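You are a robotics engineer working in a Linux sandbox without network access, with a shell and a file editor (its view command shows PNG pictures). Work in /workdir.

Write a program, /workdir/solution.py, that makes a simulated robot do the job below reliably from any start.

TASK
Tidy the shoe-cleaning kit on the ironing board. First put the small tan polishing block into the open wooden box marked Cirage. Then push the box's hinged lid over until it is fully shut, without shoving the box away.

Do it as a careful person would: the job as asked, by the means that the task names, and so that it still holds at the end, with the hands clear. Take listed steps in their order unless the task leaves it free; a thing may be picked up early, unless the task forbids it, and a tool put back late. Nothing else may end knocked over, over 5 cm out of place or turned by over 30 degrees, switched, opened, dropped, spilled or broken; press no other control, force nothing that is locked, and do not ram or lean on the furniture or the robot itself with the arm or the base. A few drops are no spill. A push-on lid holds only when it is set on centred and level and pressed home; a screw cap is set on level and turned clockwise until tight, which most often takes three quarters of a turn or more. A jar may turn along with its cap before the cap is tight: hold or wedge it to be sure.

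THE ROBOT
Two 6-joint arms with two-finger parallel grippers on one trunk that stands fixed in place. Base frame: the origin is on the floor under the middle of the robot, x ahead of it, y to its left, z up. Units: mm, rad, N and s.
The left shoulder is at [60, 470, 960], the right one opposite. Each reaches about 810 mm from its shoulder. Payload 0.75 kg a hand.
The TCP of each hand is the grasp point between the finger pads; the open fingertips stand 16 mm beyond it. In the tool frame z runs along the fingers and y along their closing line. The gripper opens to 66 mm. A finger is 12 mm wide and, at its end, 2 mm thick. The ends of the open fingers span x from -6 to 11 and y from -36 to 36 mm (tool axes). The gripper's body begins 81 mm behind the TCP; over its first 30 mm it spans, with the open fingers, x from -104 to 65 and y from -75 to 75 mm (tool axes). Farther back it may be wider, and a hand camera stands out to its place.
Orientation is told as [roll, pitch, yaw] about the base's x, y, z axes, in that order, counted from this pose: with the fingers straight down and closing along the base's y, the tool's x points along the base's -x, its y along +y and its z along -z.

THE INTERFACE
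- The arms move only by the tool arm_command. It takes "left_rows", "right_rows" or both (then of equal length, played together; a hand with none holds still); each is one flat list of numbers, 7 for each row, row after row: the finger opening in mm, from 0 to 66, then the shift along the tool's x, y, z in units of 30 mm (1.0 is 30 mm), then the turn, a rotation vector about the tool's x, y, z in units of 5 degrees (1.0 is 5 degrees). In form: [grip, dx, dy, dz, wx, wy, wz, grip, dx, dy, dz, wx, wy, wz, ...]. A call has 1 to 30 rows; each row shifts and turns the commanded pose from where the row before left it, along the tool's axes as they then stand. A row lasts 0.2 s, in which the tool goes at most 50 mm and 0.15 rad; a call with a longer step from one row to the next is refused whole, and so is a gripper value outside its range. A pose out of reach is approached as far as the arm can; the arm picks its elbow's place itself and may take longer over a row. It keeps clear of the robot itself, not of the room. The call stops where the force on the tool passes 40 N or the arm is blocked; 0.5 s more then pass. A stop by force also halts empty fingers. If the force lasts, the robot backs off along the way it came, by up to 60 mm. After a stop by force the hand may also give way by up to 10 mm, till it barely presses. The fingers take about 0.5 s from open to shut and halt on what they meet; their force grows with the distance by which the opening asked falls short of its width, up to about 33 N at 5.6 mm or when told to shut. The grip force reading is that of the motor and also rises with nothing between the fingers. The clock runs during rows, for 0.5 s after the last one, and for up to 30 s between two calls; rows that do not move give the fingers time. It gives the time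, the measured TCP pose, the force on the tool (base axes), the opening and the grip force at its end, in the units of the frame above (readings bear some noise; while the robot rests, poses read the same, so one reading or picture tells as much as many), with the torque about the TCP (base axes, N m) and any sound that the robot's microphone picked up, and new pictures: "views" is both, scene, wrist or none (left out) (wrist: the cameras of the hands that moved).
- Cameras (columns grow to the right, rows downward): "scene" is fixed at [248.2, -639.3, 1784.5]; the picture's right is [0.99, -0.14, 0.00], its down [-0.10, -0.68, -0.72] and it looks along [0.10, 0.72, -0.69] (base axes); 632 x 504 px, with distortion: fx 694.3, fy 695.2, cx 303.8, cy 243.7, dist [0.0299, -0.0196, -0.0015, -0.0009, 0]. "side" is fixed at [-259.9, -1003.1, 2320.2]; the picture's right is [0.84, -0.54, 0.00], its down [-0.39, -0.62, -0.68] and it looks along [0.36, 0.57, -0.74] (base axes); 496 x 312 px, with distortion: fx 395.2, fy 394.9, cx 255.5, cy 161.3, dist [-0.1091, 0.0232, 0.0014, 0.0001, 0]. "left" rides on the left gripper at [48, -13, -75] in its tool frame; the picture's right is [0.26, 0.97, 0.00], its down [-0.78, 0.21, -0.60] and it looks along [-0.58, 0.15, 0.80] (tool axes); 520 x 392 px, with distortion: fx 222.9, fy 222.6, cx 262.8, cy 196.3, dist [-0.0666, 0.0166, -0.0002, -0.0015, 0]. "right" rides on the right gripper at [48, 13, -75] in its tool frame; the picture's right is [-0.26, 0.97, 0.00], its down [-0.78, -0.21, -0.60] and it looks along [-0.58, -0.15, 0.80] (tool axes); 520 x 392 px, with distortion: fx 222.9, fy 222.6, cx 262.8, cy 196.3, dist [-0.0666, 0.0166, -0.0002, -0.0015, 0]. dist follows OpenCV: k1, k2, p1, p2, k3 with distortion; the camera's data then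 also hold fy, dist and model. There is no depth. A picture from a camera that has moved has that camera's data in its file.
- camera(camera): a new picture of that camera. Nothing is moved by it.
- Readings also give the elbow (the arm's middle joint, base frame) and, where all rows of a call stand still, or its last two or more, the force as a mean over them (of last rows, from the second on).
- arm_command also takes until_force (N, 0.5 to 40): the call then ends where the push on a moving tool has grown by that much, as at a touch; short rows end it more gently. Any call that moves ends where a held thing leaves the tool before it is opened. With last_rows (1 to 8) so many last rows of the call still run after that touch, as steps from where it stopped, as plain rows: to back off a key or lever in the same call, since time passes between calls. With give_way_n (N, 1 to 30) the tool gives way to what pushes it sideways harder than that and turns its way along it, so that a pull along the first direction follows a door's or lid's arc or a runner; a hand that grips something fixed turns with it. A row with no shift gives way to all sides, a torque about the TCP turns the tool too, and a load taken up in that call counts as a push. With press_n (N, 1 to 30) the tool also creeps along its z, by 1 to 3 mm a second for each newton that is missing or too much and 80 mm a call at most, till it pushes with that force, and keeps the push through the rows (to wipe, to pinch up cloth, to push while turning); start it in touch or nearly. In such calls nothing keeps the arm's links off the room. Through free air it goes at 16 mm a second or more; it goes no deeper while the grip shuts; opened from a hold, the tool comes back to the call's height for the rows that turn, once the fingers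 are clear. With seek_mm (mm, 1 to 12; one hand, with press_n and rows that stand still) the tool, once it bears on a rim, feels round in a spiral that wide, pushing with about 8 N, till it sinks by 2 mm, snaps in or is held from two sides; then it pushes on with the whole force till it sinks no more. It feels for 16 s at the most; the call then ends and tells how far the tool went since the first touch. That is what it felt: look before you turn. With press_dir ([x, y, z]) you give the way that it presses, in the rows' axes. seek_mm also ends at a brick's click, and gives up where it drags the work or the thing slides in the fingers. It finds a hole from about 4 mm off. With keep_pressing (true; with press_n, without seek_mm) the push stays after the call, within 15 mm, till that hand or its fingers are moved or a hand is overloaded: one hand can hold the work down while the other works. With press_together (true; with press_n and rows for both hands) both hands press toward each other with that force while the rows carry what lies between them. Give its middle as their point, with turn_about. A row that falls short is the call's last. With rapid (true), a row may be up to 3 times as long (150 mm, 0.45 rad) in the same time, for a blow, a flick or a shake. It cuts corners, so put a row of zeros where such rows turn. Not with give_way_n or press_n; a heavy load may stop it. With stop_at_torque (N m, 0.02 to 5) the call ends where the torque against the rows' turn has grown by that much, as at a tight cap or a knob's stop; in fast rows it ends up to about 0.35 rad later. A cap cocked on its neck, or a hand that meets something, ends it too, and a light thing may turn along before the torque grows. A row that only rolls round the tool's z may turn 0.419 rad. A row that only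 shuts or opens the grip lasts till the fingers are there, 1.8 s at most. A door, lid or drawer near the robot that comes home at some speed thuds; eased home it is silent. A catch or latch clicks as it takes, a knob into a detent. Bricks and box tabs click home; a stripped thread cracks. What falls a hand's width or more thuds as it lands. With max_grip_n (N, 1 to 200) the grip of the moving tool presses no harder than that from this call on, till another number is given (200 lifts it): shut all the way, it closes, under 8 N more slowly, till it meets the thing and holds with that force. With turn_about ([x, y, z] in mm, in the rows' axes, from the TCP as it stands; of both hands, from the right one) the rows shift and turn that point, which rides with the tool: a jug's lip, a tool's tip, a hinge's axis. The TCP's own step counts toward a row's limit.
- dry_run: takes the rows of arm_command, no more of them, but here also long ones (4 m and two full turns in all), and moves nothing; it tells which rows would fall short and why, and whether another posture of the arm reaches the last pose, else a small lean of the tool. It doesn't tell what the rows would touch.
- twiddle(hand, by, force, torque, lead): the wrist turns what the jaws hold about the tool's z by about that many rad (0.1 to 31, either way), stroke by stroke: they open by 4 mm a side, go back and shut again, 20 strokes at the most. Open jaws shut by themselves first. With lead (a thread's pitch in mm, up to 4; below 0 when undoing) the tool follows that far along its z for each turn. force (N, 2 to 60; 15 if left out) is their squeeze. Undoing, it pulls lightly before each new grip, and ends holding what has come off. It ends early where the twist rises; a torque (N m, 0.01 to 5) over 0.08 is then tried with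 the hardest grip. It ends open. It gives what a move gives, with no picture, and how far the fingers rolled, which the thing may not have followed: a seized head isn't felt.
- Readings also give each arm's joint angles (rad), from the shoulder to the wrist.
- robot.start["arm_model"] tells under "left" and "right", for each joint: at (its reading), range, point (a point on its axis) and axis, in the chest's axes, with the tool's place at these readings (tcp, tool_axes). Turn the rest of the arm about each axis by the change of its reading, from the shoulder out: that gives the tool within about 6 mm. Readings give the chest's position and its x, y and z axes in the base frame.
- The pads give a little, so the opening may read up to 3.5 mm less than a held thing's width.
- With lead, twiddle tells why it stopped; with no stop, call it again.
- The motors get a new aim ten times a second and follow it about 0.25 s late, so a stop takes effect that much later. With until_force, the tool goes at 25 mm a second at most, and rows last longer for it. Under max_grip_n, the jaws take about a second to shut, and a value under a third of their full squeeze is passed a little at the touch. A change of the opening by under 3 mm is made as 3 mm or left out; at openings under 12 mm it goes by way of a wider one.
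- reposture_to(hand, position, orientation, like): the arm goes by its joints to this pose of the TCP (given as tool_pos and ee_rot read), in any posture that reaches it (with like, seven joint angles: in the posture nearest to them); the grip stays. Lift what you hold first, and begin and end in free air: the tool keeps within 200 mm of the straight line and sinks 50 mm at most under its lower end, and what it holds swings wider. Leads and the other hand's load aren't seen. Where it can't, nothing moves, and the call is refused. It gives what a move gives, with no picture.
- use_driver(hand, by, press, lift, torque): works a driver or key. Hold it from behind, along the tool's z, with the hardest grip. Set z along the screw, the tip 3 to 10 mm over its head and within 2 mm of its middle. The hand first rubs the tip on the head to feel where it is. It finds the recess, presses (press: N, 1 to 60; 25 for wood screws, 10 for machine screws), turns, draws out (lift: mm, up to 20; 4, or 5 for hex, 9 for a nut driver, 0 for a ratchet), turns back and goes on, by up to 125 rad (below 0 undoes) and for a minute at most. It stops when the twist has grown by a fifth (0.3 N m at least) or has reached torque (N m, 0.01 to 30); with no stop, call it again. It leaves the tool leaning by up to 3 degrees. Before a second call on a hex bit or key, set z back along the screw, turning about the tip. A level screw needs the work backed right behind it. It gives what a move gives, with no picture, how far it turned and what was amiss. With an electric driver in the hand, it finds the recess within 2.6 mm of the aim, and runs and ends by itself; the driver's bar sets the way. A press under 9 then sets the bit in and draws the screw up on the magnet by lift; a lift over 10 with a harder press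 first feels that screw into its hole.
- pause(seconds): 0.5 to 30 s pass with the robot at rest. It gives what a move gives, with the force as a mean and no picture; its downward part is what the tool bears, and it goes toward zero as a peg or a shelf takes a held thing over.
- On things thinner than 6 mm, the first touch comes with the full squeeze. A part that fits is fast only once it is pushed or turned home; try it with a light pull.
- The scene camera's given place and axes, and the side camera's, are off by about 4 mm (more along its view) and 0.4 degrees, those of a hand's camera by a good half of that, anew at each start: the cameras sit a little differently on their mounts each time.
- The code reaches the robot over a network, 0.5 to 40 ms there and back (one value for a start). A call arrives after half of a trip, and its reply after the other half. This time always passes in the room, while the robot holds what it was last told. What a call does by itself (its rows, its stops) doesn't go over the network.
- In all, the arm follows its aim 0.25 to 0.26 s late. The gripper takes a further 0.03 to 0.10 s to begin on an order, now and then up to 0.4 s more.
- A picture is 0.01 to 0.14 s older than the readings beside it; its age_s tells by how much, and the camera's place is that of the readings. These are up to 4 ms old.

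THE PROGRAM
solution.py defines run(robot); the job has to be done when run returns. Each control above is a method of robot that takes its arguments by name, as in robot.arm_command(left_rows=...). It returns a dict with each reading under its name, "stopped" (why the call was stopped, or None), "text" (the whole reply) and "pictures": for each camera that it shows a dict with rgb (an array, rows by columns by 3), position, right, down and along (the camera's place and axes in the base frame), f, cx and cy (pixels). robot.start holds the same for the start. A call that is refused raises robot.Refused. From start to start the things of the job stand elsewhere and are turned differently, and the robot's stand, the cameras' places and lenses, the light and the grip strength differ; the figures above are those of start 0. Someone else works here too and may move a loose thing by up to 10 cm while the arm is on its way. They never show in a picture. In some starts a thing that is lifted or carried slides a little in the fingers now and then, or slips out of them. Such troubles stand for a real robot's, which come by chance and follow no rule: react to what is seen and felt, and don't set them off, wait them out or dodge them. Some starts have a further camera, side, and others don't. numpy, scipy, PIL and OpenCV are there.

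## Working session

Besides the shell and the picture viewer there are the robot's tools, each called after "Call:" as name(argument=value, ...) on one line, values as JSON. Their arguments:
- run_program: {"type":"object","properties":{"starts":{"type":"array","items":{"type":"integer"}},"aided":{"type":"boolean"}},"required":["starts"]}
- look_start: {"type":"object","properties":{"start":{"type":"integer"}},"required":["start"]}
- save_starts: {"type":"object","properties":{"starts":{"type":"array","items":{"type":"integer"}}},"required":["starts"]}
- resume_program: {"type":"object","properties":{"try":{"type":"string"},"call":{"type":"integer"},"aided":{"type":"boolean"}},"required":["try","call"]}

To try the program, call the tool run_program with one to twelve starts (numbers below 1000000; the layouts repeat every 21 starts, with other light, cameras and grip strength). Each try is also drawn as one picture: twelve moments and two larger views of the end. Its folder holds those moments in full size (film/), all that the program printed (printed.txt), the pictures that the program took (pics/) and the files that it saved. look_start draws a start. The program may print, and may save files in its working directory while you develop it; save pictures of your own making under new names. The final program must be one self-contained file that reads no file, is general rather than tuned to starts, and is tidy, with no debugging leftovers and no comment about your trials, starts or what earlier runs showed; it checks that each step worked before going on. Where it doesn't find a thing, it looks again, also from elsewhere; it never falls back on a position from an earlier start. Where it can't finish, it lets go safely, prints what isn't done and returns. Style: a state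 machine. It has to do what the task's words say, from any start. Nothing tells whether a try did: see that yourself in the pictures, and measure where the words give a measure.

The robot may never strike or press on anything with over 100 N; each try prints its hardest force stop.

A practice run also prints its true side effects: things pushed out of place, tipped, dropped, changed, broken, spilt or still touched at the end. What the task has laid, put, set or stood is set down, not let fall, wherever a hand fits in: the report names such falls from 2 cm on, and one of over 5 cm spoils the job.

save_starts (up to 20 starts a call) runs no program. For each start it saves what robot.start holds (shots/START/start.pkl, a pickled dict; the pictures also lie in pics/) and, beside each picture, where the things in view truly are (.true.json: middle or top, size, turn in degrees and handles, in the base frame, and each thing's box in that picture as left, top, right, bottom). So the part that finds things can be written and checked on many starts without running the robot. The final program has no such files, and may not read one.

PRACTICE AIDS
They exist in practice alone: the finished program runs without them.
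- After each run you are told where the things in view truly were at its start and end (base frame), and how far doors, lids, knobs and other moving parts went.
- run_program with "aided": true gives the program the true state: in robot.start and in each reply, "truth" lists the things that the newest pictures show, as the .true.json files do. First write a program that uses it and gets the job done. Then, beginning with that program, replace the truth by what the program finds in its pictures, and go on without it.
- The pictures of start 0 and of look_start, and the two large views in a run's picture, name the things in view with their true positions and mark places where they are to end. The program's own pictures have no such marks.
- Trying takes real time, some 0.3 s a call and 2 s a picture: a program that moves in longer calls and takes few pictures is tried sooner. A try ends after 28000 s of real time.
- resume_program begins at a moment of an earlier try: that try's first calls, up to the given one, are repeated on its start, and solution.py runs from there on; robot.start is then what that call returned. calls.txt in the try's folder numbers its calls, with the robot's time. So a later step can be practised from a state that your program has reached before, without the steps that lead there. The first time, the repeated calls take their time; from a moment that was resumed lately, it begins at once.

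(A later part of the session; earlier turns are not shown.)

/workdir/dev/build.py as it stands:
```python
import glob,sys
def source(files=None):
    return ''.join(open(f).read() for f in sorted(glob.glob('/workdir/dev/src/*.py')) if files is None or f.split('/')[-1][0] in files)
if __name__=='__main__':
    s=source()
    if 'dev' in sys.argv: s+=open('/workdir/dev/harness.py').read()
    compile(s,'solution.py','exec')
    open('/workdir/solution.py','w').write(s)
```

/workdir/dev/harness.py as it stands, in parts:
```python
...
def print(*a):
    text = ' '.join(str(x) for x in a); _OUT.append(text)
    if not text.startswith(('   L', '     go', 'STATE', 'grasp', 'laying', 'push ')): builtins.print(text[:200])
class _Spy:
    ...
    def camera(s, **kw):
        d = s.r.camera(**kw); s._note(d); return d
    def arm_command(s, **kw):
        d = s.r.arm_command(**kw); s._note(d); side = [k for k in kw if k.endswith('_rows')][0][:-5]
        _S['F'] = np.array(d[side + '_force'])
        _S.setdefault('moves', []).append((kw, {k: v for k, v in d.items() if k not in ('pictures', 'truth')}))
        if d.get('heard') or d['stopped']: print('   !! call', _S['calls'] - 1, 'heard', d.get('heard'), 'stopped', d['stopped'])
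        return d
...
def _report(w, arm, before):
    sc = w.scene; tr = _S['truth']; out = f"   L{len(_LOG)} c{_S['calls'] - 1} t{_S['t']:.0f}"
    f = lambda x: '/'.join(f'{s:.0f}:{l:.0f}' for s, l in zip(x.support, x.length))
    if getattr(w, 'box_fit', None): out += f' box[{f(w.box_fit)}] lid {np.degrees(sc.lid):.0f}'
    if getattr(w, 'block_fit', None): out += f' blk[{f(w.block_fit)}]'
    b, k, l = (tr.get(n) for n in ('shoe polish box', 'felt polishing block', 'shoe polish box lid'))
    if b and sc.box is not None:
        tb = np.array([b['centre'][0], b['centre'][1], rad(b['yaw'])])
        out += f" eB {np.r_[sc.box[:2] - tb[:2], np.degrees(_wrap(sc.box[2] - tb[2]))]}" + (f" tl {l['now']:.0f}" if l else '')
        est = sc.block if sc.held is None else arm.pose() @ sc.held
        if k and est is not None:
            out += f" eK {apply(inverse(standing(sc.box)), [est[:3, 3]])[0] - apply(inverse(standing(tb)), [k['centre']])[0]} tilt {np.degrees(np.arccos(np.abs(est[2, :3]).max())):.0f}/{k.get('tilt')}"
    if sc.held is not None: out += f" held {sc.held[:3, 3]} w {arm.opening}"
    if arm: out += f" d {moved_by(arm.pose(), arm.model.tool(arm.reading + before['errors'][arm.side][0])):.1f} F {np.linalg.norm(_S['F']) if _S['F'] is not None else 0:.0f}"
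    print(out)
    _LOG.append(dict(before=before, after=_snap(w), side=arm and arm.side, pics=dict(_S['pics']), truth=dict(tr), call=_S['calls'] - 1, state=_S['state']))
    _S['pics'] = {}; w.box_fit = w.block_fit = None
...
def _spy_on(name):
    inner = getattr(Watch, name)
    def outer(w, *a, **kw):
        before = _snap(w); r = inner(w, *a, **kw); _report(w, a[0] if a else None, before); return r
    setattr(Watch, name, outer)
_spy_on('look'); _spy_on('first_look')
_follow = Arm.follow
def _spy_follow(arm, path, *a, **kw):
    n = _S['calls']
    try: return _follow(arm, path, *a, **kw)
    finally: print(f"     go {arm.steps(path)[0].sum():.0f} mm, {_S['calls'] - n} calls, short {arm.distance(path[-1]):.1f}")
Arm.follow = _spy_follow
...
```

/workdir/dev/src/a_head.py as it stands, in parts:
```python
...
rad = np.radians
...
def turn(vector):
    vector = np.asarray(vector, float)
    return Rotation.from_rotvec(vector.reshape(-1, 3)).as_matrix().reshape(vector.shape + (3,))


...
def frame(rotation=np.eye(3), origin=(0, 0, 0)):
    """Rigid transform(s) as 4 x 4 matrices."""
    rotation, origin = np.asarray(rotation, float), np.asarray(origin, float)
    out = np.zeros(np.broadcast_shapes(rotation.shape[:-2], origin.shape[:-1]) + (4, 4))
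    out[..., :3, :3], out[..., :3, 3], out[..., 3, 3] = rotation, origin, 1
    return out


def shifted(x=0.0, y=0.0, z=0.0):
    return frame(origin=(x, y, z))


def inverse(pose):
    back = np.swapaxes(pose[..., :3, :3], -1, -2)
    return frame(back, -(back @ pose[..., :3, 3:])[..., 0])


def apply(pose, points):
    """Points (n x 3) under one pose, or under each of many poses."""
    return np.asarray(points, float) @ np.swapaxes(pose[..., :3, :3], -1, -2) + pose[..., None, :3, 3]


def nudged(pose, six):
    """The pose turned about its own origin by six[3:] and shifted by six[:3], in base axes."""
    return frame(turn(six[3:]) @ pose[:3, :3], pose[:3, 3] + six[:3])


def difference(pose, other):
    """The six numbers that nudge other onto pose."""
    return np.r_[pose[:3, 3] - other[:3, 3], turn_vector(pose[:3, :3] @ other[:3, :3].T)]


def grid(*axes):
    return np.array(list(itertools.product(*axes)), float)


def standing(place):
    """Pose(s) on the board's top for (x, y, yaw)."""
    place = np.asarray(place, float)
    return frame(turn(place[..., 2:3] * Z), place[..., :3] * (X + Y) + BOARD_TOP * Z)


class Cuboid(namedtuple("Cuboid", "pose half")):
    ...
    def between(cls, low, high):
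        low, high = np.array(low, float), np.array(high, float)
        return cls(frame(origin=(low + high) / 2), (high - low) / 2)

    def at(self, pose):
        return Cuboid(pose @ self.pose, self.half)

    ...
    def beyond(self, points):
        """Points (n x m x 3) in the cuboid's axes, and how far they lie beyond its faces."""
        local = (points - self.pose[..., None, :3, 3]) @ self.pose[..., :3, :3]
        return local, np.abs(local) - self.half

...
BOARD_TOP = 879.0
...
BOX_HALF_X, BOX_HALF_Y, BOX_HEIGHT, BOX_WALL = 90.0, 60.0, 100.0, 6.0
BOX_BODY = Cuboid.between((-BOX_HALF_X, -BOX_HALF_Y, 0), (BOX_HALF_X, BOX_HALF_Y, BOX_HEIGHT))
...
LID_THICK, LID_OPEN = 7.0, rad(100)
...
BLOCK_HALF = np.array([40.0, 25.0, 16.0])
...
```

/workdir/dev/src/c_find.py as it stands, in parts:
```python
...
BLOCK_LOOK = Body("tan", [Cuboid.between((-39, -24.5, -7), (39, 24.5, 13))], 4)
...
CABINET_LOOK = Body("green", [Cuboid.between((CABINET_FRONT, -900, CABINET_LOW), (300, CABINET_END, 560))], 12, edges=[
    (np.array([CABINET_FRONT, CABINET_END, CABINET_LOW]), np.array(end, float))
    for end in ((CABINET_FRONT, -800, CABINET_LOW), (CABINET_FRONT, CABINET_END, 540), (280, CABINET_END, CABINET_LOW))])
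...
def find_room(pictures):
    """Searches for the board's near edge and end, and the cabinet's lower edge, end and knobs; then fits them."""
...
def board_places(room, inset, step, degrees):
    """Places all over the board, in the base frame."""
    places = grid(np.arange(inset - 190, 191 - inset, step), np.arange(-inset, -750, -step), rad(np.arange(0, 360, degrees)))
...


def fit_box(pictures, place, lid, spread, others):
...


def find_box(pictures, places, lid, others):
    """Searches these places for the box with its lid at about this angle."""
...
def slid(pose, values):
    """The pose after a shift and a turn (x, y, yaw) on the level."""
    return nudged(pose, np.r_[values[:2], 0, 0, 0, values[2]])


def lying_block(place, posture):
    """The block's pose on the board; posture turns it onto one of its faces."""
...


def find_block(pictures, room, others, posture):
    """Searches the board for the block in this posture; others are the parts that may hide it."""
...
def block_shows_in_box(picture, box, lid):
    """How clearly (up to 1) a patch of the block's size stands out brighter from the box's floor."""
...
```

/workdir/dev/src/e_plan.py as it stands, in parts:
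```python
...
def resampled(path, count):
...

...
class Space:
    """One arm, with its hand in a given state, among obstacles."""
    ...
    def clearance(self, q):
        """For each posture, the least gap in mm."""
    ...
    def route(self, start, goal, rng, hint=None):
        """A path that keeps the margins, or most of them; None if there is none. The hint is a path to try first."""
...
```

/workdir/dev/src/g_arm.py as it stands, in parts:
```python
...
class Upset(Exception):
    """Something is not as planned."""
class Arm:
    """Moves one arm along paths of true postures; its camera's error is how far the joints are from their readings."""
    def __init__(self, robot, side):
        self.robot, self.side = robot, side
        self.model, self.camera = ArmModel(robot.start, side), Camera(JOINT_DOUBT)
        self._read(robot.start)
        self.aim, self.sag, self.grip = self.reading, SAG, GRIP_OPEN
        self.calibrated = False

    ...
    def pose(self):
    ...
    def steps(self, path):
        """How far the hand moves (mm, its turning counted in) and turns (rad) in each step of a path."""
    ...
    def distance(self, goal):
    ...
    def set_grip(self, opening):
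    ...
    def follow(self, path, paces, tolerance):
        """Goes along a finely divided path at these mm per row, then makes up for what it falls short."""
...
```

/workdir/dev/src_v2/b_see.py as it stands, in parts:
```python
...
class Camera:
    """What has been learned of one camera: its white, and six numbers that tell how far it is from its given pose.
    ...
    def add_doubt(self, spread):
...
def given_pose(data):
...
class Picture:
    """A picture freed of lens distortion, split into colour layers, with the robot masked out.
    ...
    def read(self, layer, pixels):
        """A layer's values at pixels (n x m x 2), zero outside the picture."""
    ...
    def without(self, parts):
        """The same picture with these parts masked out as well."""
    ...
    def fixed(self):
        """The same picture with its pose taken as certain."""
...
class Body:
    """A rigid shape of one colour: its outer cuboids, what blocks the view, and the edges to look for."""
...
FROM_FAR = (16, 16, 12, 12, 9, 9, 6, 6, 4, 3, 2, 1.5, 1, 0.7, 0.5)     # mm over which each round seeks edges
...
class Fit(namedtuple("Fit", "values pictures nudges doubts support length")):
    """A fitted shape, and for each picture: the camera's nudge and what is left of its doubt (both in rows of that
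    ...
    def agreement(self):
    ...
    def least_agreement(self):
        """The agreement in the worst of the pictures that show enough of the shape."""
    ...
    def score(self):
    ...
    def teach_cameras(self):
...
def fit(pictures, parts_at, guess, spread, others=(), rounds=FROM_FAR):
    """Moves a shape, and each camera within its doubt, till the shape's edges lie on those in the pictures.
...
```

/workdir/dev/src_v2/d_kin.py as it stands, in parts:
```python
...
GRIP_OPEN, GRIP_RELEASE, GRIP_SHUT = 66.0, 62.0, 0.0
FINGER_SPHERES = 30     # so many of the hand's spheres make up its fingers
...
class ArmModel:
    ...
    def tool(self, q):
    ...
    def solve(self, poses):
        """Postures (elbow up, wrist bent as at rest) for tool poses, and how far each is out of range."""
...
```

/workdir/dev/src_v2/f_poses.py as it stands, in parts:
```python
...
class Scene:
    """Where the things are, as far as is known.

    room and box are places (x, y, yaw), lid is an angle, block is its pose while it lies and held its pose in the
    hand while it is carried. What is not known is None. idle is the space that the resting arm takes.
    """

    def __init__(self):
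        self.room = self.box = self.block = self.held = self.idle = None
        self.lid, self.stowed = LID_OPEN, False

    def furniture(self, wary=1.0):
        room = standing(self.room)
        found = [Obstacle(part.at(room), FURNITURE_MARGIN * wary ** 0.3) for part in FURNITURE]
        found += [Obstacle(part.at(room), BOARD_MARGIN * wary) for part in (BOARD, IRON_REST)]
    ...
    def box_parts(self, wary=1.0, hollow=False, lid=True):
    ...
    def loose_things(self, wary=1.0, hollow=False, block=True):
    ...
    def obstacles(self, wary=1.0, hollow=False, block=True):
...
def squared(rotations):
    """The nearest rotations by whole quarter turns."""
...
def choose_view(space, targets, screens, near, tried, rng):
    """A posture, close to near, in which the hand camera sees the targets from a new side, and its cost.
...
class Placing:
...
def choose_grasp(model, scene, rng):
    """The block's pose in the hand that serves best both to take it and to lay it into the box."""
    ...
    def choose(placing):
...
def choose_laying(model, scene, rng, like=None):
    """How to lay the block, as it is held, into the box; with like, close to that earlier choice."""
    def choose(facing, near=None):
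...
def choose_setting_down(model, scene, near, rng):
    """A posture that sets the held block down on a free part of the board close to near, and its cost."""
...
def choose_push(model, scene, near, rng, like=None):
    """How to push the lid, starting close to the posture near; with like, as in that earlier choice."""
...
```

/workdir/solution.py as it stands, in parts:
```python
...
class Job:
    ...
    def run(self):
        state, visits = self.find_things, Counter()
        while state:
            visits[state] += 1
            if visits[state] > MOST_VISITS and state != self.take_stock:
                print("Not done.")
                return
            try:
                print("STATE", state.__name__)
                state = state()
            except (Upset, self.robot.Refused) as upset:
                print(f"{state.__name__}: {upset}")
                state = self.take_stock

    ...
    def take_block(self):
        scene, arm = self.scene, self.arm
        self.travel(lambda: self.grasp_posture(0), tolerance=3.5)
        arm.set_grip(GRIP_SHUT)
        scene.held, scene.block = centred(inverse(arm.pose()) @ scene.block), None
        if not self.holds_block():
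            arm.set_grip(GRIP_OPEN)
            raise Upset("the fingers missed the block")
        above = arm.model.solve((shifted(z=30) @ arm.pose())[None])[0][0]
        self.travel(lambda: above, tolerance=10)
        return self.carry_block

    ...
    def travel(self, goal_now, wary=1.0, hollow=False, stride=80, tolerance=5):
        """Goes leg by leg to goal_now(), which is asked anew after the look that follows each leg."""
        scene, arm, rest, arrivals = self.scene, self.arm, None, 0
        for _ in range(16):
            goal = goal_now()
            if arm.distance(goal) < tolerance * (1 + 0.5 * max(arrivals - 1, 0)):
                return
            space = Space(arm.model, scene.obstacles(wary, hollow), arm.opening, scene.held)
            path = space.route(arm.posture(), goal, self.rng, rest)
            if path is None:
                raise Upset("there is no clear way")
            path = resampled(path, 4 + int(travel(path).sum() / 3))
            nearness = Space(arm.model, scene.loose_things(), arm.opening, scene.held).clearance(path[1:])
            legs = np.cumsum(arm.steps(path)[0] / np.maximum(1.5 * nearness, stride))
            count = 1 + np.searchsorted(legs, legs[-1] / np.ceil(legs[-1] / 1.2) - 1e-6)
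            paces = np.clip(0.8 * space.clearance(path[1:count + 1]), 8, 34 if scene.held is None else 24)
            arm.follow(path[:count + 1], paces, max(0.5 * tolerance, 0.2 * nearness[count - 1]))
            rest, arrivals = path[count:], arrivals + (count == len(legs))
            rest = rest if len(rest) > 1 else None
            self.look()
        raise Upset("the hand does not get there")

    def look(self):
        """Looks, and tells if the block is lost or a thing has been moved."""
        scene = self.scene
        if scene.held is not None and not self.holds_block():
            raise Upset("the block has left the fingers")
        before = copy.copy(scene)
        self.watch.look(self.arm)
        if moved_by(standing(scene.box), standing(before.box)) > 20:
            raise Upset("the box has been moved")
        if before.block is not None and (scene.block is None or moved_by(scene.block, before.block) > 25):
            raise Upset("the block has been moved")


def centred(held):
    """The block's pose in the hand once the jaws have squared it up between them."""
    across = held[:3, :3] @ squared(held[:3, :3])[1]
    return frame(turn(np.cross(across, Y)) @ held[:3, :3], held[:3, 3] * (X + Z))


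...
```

View /workdir/dev/o.png

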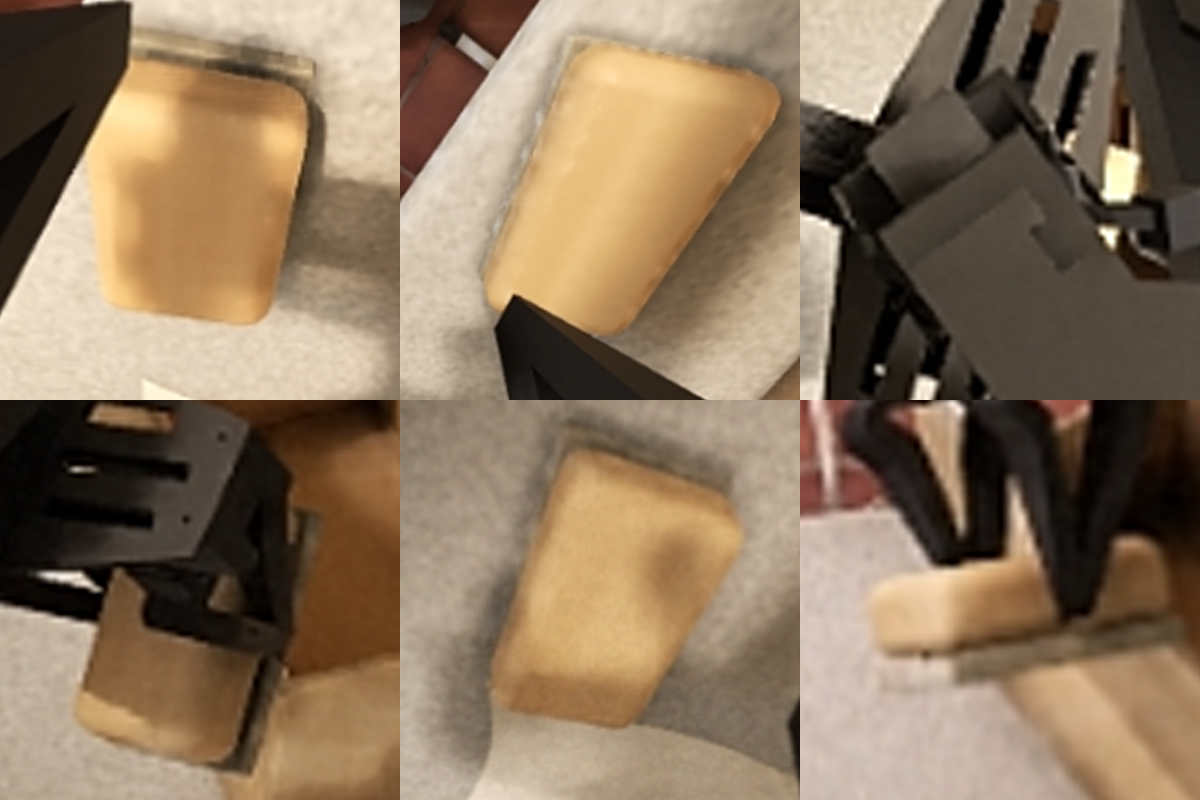

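```bash
cd /workdir/dev; cat > src/h_watch.py <<'EOF'


# ---------------------------------------------------------------------------- keeping watch

FIXED_DOUBT = np.array([2.5, 2.5, 2.5, 0.003, 0.003, 0.003])    # how far a fixed camera may be from its given pose
WHOLE_BLOCK = Body("tan", [Cuboid(frame(), BLOCK_HALF + 2)], 8)
CONVINCING, SURE = 0.55, 0.75                                   # shares of an outline that find their edge
LID_ANGLES = rad(np.arange(0, 101, 25))
FLAT = np.eye(3)
TUMBLED = turn(rad([(90, 0, 0), (180, 0, 0), (0, 90, 0)]))      # on its side, on its back, on end


def moved_by(pose, other):
    change = difference(pose, other)
    return np.linalg.norm(change[:3]) + 90 * np.linalg.norm(change[3:])


def better(found, other):
    """The other fit only if it is clearly better than the one found."""
    return other if other.score() > found.score() + 0.05 * found.length.sum() else found


class Watch:
    """Keeps the scene, and what is known of the cameras' errors, up to date."""

    def __init__(self, robot, arms):
        self.robot, self.arms, self.scene = robot, {arm.side: arm for arm in arms}, Scene()
        self.cameras = {name: Camera(FIXED_DOUBT) for name in robot.start["pictures"] if name not in self.arms}
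        self.first_pictures = [self._picture(name, data) for name, data in robot.start["pictures"].items()]
        self.pictures = [picture for picture in self.first_pictures if picture.camera in self.cameras.values()]
        self.sees_box = False

    def _picture(self, name, data):
        given = given_pose(data)
        if name in self.cameras:
            self.cameras[name].add_doubt(0.1 * FIXED_DOUBT)
            spheres = np.vstack([arm.spheres() for arm in self.arms.values()]) + (0, 0, 0, 12)
            return Picture(data, self.cameras[name], lambda error: nudged(given, error), spheres)
        arm = self.arms[name]
        reading, mount = arm.reading, inverse(arm.model.tool(arm.reading)) @ given
        return Picture(data, arm.camera, lambda error: arm.model.tool(reading + error) @ mount,
                       arm.spheres()[:FINGER_SPHERES] + (0, 0, 0, 3))

    def first_look(self):
        self.scene.room = find_room(self.first_pictures).values
        self._follow_box(self.pictures, False)
        self.seek_block()

    def check_room(self):
        self.scene.room = find_room(self.first_pictures + self.pictures).values

    def look(self, arm, doubt_lid=False):
        """Follows the things with the arm's camera and the fixed ones."""
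        scene = self.scene
        self.pictures = pictures = [self._picture(name, self.robot.camera(camera=name)["pictures"][name])
                                    for name in [arm.side, *self.cameras]]
        if scene.held is not None:
            self._follow_held(pictures[0], arm.pose())
            pictures = [picture.without([(WHOLE_BLOCK, arm.pose() @ scene.held)]) for picture in pictures]
        self._follow_box(pictures, doubt_lid)
        if scene.block is not None:
            self._follow_block(pictures)

    def seek_block(self):
        """Searches the newest pictures for the block: in the box, if it has been lifted, and on the board."""
        scene = self.scene
        if scene.lifted and max(block_shows_in_box(one, scene.box, scene.lid) for one in self.pictures) > 0.7:
            scene.stowed = True
            return
        postures = [FLAT, *TUMBLED] if scene.lifted else [FLAT]
        found = [(find_block(self.pictures, scene.room, self._screens(), posture), posture) for posture in postures]
        best, posture = max(found, key=lambda pair: pair[0].score())
        self.block_fit = best
        if best.agreement() >= SURE and best.length.sum() > 12:
            scene.block = lying_block(best.values, posture)

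    def _screens(self, box=True, block=True):
        """The parts that may hide others."""
        scene = self.scene
        parts = [(CABINET_LOOK, standing(scene.room))]
        if box and scene.box is not None:
            parts += box_parts(scene.box, scene.lid)
        if block and scene.block is not None:
            parts += [(BLOCK_LOOK, scene.block)]
        return parts

    def _follow_box(self, pictures, doubt_lid):
        """Fits the box where it was; if that fails, with the lid at other angles, nearby, then all over the board."""
        scene, others = self.scene, self._screens(box=False)
        everywhere = board_places(scene.room, 40, 14, 10)
        if scene.box is None:
            best = find_box(pictures, everywhere, scene.lid, others)
        else:
            best = fit_box(pictures, scene.box, scene.lid, (4, 4, 0.02, 0.04), others)
            if doubt_lid or best.least_agreement() < SURE:
                swung = [fit_box(pictures, scene.box, lid, (4, 4, 0.02, 0.2), others) for lid in LID_ANGLES]
                best = better(best, max(swung, key=Fit.score))
            if best.least_agreement() < SURE:
                nearby = scene.box + grid(*[np.arange(-120, 121, 10)] * 2, rad(np.arange(-40, 41, 8)))
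                best = better(best, find_box(pictures, nearby, scene.lid, others))
            if best.agreement() < CONVINCING:
                best = better(best, find_box(pictures, everywhere, scene.lid, others))
        self.box_fit = best
        self.sees_box = best.agreement() >= CONVINCING
        if self.sees_box:
            best.teach_cameras()
            scene.box, scene.lid = best.values[:3], best.values[3]

    def _follow_block(self, pictures):
        scene, block = self.scene, self.scene.block
        best = fit(pictures, lambda values: [(BLOCK_LOOK, slid(block, values))], np.zeros(3), (5, 5, 0.08),
                   self._screens(block=False))
        self.block_fit = best
        if best.least_agreement() < CONVINCING:
            scene.block = None
        elif best.length.sum() > 8:
            best.teach_cameras()
            scene.block = slid(block, best.values)

    def _follow_held(self, picture, tool):
        held = self.scene.held
        best = fit([picture.fixed()], lambda values: [(BLOCK_LOOK, tool @ nudged(held, values))], np.zeros(6),
                   (5, 1, 5, 0.015, 0.12, 0.015), self._screens(), FROM_FAR[4:])
        self.block_fit = best
        if best.agreement() >= CONVINCING and best.length.sum() > 40:
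            self.scene.held = nudged(held, best.values)
EOF
cat > src/i_job.py <<'EOF'


# ---------------------------------------------------------------------------- the job

LID_SHUT, LID_WIDE = rad(3.5), rad(80)
EASY, FEASIBLE = 35, 150            # costs of a choice: no need to seek a better one; the most that is carried out
MOST_VISITS = 10                    # of any one state
RIM = grid((-BOX_HALF_X, BOX_HALF_X), (-BOX_HALF_Y, BOX_HALF_Y), [BOX_HEIGHT + 10])
FLOOR = grid((-50, 0, 50), (-30, 30), [40])
PATCH = grid((-50, 50), (-50, 50), [35])


class Job:
    """The state machine: each state is a method that returns the next one, or raises Upset."""

    def __init__(self, robot):
        self.robot, self.rng = robot, np.random.default_rng(0)
        self.arms = [Arm(robot, side) for side in ("left", "right")]
        self.watch = Watch(robot, self.arms)
        self.scene = self.watch.scene
        self.arm = self.grasp = self.laying = self.push = None
        self.last_seen = None       # where the block was when it was last in sight or in the hand
        self.viewpoints = []        # from where the present search has looked

    def run(self):
        state, visits = self.find_things, Counter()
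        while state:
            print("STATE", state.__name__)
            visits[state] += 1
            if visits[state] > MOST_VISITS * (3 if state in (self.take_stock, self.decide) else 1):
                state = self.give_up
            try:
                state = state()
            except (Upset, self.robot.Refused) as upset:
                print(f"{state.__name__}: {upset}")
                state = self.take_stock

    # ---- states: finding out what is to be done

    def find_things(self):
        self.watch.first_look()
        return self.decide

    def take_stock(self):
        scene, arm = self.scene, self.arm
        if scene.held is not None and not self.holds_block():
            scene.held = None
        if arm:
            self.watch.look(arm, doubt_lid=scene.stowed)
        if scene.block_is_lost():
            self.watch.seek_block()
        return self.back_off if arm and scene.held is None and arm.grip != GRIP_OPEN else self.decide

    def back_off(self):
        """Takes the empty hand clear of everything before it opens."""
        self.view(self.last_seen + PATCH - 16 * Z)
        self.arm.set_grip(GRIP_OPEN)
        return self.take_stock

    def decide(self):
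        scene = self.scene
        if not self.watch.sees_box or scene.block_is_lost():
            return self.look_around
        self.viewpoints = []
        if scene.stowed:
            return self.plan_push if scene.lid > LID_SHUT else self.check_lid
        if scene.lid < LID_WIDE:
            return self.give_up
        return self.plan_grasp if scene.held is None else self.carry_block

    def look_around(self):
        """Looks from a new side: where the block was last, into the box, then along the board."""
        scene, places = self.scene, []
        if self.watch.sees_box and self.last_seen is not None:
            inside = apply(standing(scene.box), FLOOR)
            places = [inside] * 2 if self.over_box(self.last_seen) else [self.last_seen * (X + Y) + BOARD_TOP * Z + PATCH, inside]
        places += [apply(standing(scene.room) @ shifted(y=y), 2 * PATCH) for y in (-130, -330, -130, -330, -530)]
        if len(self.viewpoints) == len(places):
            return self.give_up
        targets = places[len(self.viewpoints)]
        self.use(self.arm or min(self.arms, key=lambda arm: np.linalg.norm(arm.model.shoulder - targets[0])))
        self.view(targets, remember=True)
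        return self.take_stock

    def survey(self):
        """A first close look, which tells where this hand truly is."""
        scene = self.scene
        targets = apply(standing(scene.box), RIM)
        if scene.block is None:
            self.view(targets, wary=6)
        else:
            self.view(np.vstack([targets, scene.block[:3, 3] + 0.6 * PATCH]), self.grasp_posture(60), wary=6)
        self.watch.check_room()
        self.arm.surveyed = True
        return self.decide

    # ---- states: the block

    def plan_grasp(self):
        self.grasp = self.choose_with_best_arm(lambda arm: choose_grasp(arm.model, self.scene, self.rng))
        return self.reach_block if self.arm.surveyed else self.survey

    def reach_block(self):
        self.travel(lambda: self.grasp_posture(48), wary=3, tolerance=8)
        return self.take_block

    def take_block(self):
        scene, arm = self.scene, self.arm
        self.travel(lambda: self.grasp_posture(0), tolerance=4)
        scene.held, scene.block, scene.lifted = centred(inverse(arm.pose()) @ scene.block), None, True
        arm.set_grip(GRIP_SHUT)
        if not self.holds_block():
            arm.set_grip(GRIP_OPEN)
            raise Upset("the fingers missed the block")
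        self.rise(30)
        return self.carry_block

    def carry_block(self):
        self.laying = choose_laying(self.arm.model, self.scene, self.rng)
        print("laying", self.laying.cost, self.laying.sample)
        if self.laying.cost > FEASIBLE:
            return self.put_back
        self.travel(lambda: self.laying_now().high, wary=2, tolerance=6)
        return self.lower_block

    def lower_block(self):
        self.travel(lambda: self.laying_now().low, stride=40, tolerance=4.5)
        return self.release_block

    def release_block(self):
        self.scene.held = None
        self.arm.set_grip(GRIP_RELEASE)
        self.travel(lambda: self.laying.high, tolerance=10)
        self.arm.set_grip(GRIP_OPEN)
        return self.take_stock

    def put_back(self):
        """Sets the block down on the board, to take it anew."""
        self.set_down()
        return self.take_stock

    # ---- states: the lid

    def plan_push(self):
        self.push = self.choose_with_best_arm(lambda arm: choose_push(arm.model, self.scene, arm.posture(), self.rng))
        return self.reach_lid if self.arm.surveyed else self.survey

    def reach_lid(self):
        self.travel(lambda: self.push_now().path[0], wary=2, tolerance=5)
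        return self.push_lid

    def push_lid(self):
        path = np.vstack([self.arm.posture(), self.push.path[1:]])
        self.arm.follow(resampled(path, 100), 10, 10)
        return self.take_stock

    def check_lid(self):
        """Takes the hand clear, to a place from where it sees the whole lid."""
        self.view(apply(standing(self.scene.box), RIM))
        self.watch.look(self.arm, doubt_lid=True)
        return self.finish if self.watch.sees_box and self.scene.lid <= LID_SHUT else self.decide

    # ---- states: the end

    def finish(self):
        print("The block is in the box and the lid is shut.")

    def give_up(self):
        scene = self.scene
        for last_step in (self.set_down, self.set_down, self.park):
            try:
                last_step()
            except (Upset, self.robot.Refused) as upset:
                print(f"give_up: {upset}")
        print("Not done:", "shutting the lid." if scene.stowed else "putting the block into the box and then shutting the lid.")

    # ---- choices

    def choose_with_best_arm(self, choose):
        """Makes the choice for the arm at work, and for the other one too unless it is easy; takes the better arm."""
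        choices = []
        for arm in sorted(self.arms, key=lambda arm: arm is not self.arm):
            if np.linalg.norm(self.scene.box[:2] - arm.model.shoulder[:2]) < 800:
                self.scene.idle = self.space_of_other(arm)
                choices.append((choose(arm), arm))
                if arm is self.arm and choices[-1][0].cost < EASY:
                    break
        if not choices:
            raise Upset("the box is out of reach")
        choice, arm = min(choices, key=lambda pair: pair[0].cost + 15 * (pair[1] is not self.arm))
        print("grasp", arm.side, [round(c[0].cost) for c in choices], choice[0] if isinstance(choice, Push) else "")
        self.use(arm)
        if arm.surveyed and choice.cost > FEASIBLE:
            raise Upset("there is no room for the hand")
        return choice

    def space_of_other(self, arm):
        """The box around the other arm's hand and forearm while it rests."""
        other, = (one.model for one in self.arms if one is not arm)
        centres, radii = np.split(other.spheres(other.rest, GRIP_OPEN), [3], axis=1)
        high = centres[:, 2] > other.rest_tool[2, 3] - 30
        return Cuboid.between((centres - radii)[high].min(axis=0), (centres + radii)[high].max(axis=0))

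    def grasp_posture(self, short):
        return self.arm.model.solve((self.scene.block @ inverse(self.grasp.held) @ shifted(z=-short))[None])[0][0]

    def laying_now(self):
        self.laying = choose_laying(self.arm.model, self.scene, self.rng, self.laying)
        if self.laying.cost > FEASIBLE:
            raise Upset("the block no longer goes in this way")
        return self.laying

    def push_now(self):
        self.push = choose_push(self.arm.model, self.scene, self.arm.posture(), self.rng, self.push)
        if self.push.cost > FEASIBLE:
            raise Upset("the lid can no longer be pushed this way")
        return self.push

    # ---- checks

    def holds_block(self):
        width = 2 * np.abs(squared(self.scene.held[:3, :3])[1]) @ BLOCK_HALF
        return width - 6 < self.arm.opening < width + 4

    def over_box(self, point):
        return np.all(BOX_BODY.at(standing(self.scene.box)).beyond(point[None])[1][0, :2] < 0)

    def look(self):
        """Looks, and tells if the block is lost or a thing has been moved."""
        scene, before = self.scene, copy.copy(self.scene)
        if scene.held is not None or scene.block is not None:
            self.last_seen = (scene.block if scene.held is None else self.arm.pose() @ scene.held)[:3, 3]
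        if scene.held is not None and not self.holds_block():
            raise Upset("the block has left the fingers")
        saw_box = self.watch.sees_box
        self.watch.look(self.arm)
        if saw_box and not (self.watch.sees_box and moved_by(standing(scene.box), standing(before.box)) < 20):
            raise Upset("the box is not where it was")
        if before.block is not None and (scene.block is None or moved_by(scene.block, before.block) > 25):
            raise Upset("the block is not where it was")

    # ---- moves

    def use(self, arm):
        if self.arm not in (None, arm):
            self.scene.idle = self.space_of_other(self.arm)
            self.park()
        self.arm, self.scene.idle = arm, self.space_of_other(arm)

    def park(self):
        if self.arm:
            self.travel(lambda: self.arm.model.rest, wary=3, tolerance=30)

    def rise(self, by):
        above = self.arm.model.solve((shifted(z=by) @ self.arm.pose())[None])[0][0]
        self.travel(lambda: above, tolerance=10)

    def set_down(self):
        scene, arm = self.scene, self.arm
        if scene.held is None:
            return
        goal, cost = choose_setting_down(arm.model, scene, arm.pose()[:3, 3], self.rng)
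        if cost > FEASIBLE:
            raise Upset("there is no room to set the block down")
        self.travel(lambda: goal, tolerance=4)
        scene.held, scene.block = None, arm.pose() @ scene.held
        arm.set_grip(GRIP_OPEN)
        self.rise(45)

    def view(self, targets, near=None, wary=4, remember=False):
        scene, arm = self.scene, self.arm
        space = Space(arm.model, scene.obstacles(wary), GRIP_OPEN, scene.held)
        screens = [] if scene.box is None else box_parts(scene.box, scene.lid)
        goal, _ = choose_view(space, targets, screens, arm.posture() if near is None else near, self.viewpoints, self.rng)
        if remember:
            self.viewpoints.append(apply(arm.model.tool(goal), [arm.model.camera])[0])
        self.travel(lambda: goal, wary, tolerance=25)

    def travel(self, goal_now, wary=1.0, stride=80, tolerance=5):
        """Goes leg by leg to goal_now(), which is asked anew after the look that follows each leg."""
        scene, arm, rest, arrivals = self.scene, self.arm, None, 0
        for _ in range(20):
            goal = goal_now()
            if arm.distance(goal) < tolerance * (1 + 0.5 * max(arrivals - 1, 0)):
                return
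            solid = Space(arm.model, scene.box_parts(), arm.opening, scene.held)
            hollow = solid.clearance(np.array([arm.posture(), goal])).min() < 0
            space = Space(arm.model, scene.obstacles(wary, hollow), arm.opening, scene.held)
            path = space.route(arm.posture(), goal, self.rng, rest)
            if path is None:
                raise Upset("there is no clear way")
            path = resampled(path, 4 + int(travel(path).sum() / 3))
            nearness = Space(arm.model, scene.loose_things(), arm.opening, scene.held).clearance(path[1:])
            legs = np.cumsum(arm.steps(path)[0] / np.maximum(1.5 * nearness, stride))
            count = 1 + np.searchsorted(legs, legs[-1] / np.ceil(legs[-1] / 1.2) - 1e-6)
            paces = np.clip(0.8 * space.clearance(path[1:count + 1]), 8, 34 if scene.held is None else 24)
            arm.follow(path[:count + 1], paces, max(0.7 * tolerance, 0.2 * nearness[count - 1]))
            arrivals, rest = (arrivals + 1, None) if count == len(legs) else (arrivals, path[count:])
            self.look()
        raise Upset("the hand does not get there")


def centred(held):
    """The block's pose in the hand once the jaws have squared it up between them."""
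    across = held[:3, :3] @ squared(held[:3, :3])[1]
    return frame(turn(np.cross(across, Y)) @ held[:3, :3], held[:3, 3] * (X + Z))


def run(robot):
    Job(robot).run()
EOF
python - <<'EOF'
p='/workdir/dev/src/f_poses.py'; s=open(p).read()
s=s.replace('''    hand while it is carried. What is not known is None. idle is the space that the resting arm takes.
''','''    hand while it is carried. What is not known is None. idle is the space that the resting arm takes.
    lifted tells that the block has been gripped at some time, stowed that it has been seen in the box.
''')
s=s.replace('''        self.lid, self.stowed = LID_OPEN, False
''','''        self.lid, self.lifted, self.stowed = LID_OPEN, False, False

    def block_is_lost(self):
        return self.block is None and self.held is None and not self.stowed
''')
open(p,'w').write(s)
p='/workdir/dev/src/g_arm.py'; s=open(p).read()
s=s.replace("self.calibrated = False","self.surveyed = False")
open(p,'w').write(s)
p='/workdir/dev/harness.py'; s=open(p).read()
s=s.replace("np.arccos(np.abs(est[2, :3]).max())","np.arccos(np.clip(est[2, 2], -1, 1))")
s=s.replace("_spy_on('look'); _spy_on('first_look')","""_spy_on('look'); _spy_on('first_look')
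_seek = Watch.seek_block
def _spy_seek(w):
    _seek(w); b = getattr(w, 'block_fit', None); sc = w.scene
    print('     go seek: stowed', sc.stowed, 'block', sc.block is not None and (sc.block[:3, 3], sc.block[2, :3]), b and (b.support, b.length))
Watch.seek_block = _spy_seek""")
s=s.replace("if d.get('heard') or d['stopped']: print('   !! call', _S['calls'] - 1, 'heard', d.get('heard'), 'stopped', d['stopped'])","if d.get('heard'): print('   !! call', _S['calls'] - 1, 'heard', d.get('heard'))")
s=s.replace("builtins.print(text[:200])","builtins.print(text[:110])")
open(p,'w').write(s)
EOF
python build.py dev && python fake.py 3 2>&1 | tail
```

```text
15 rows
15 rows
cpu 19 s, sim 0 s, looks 2
```

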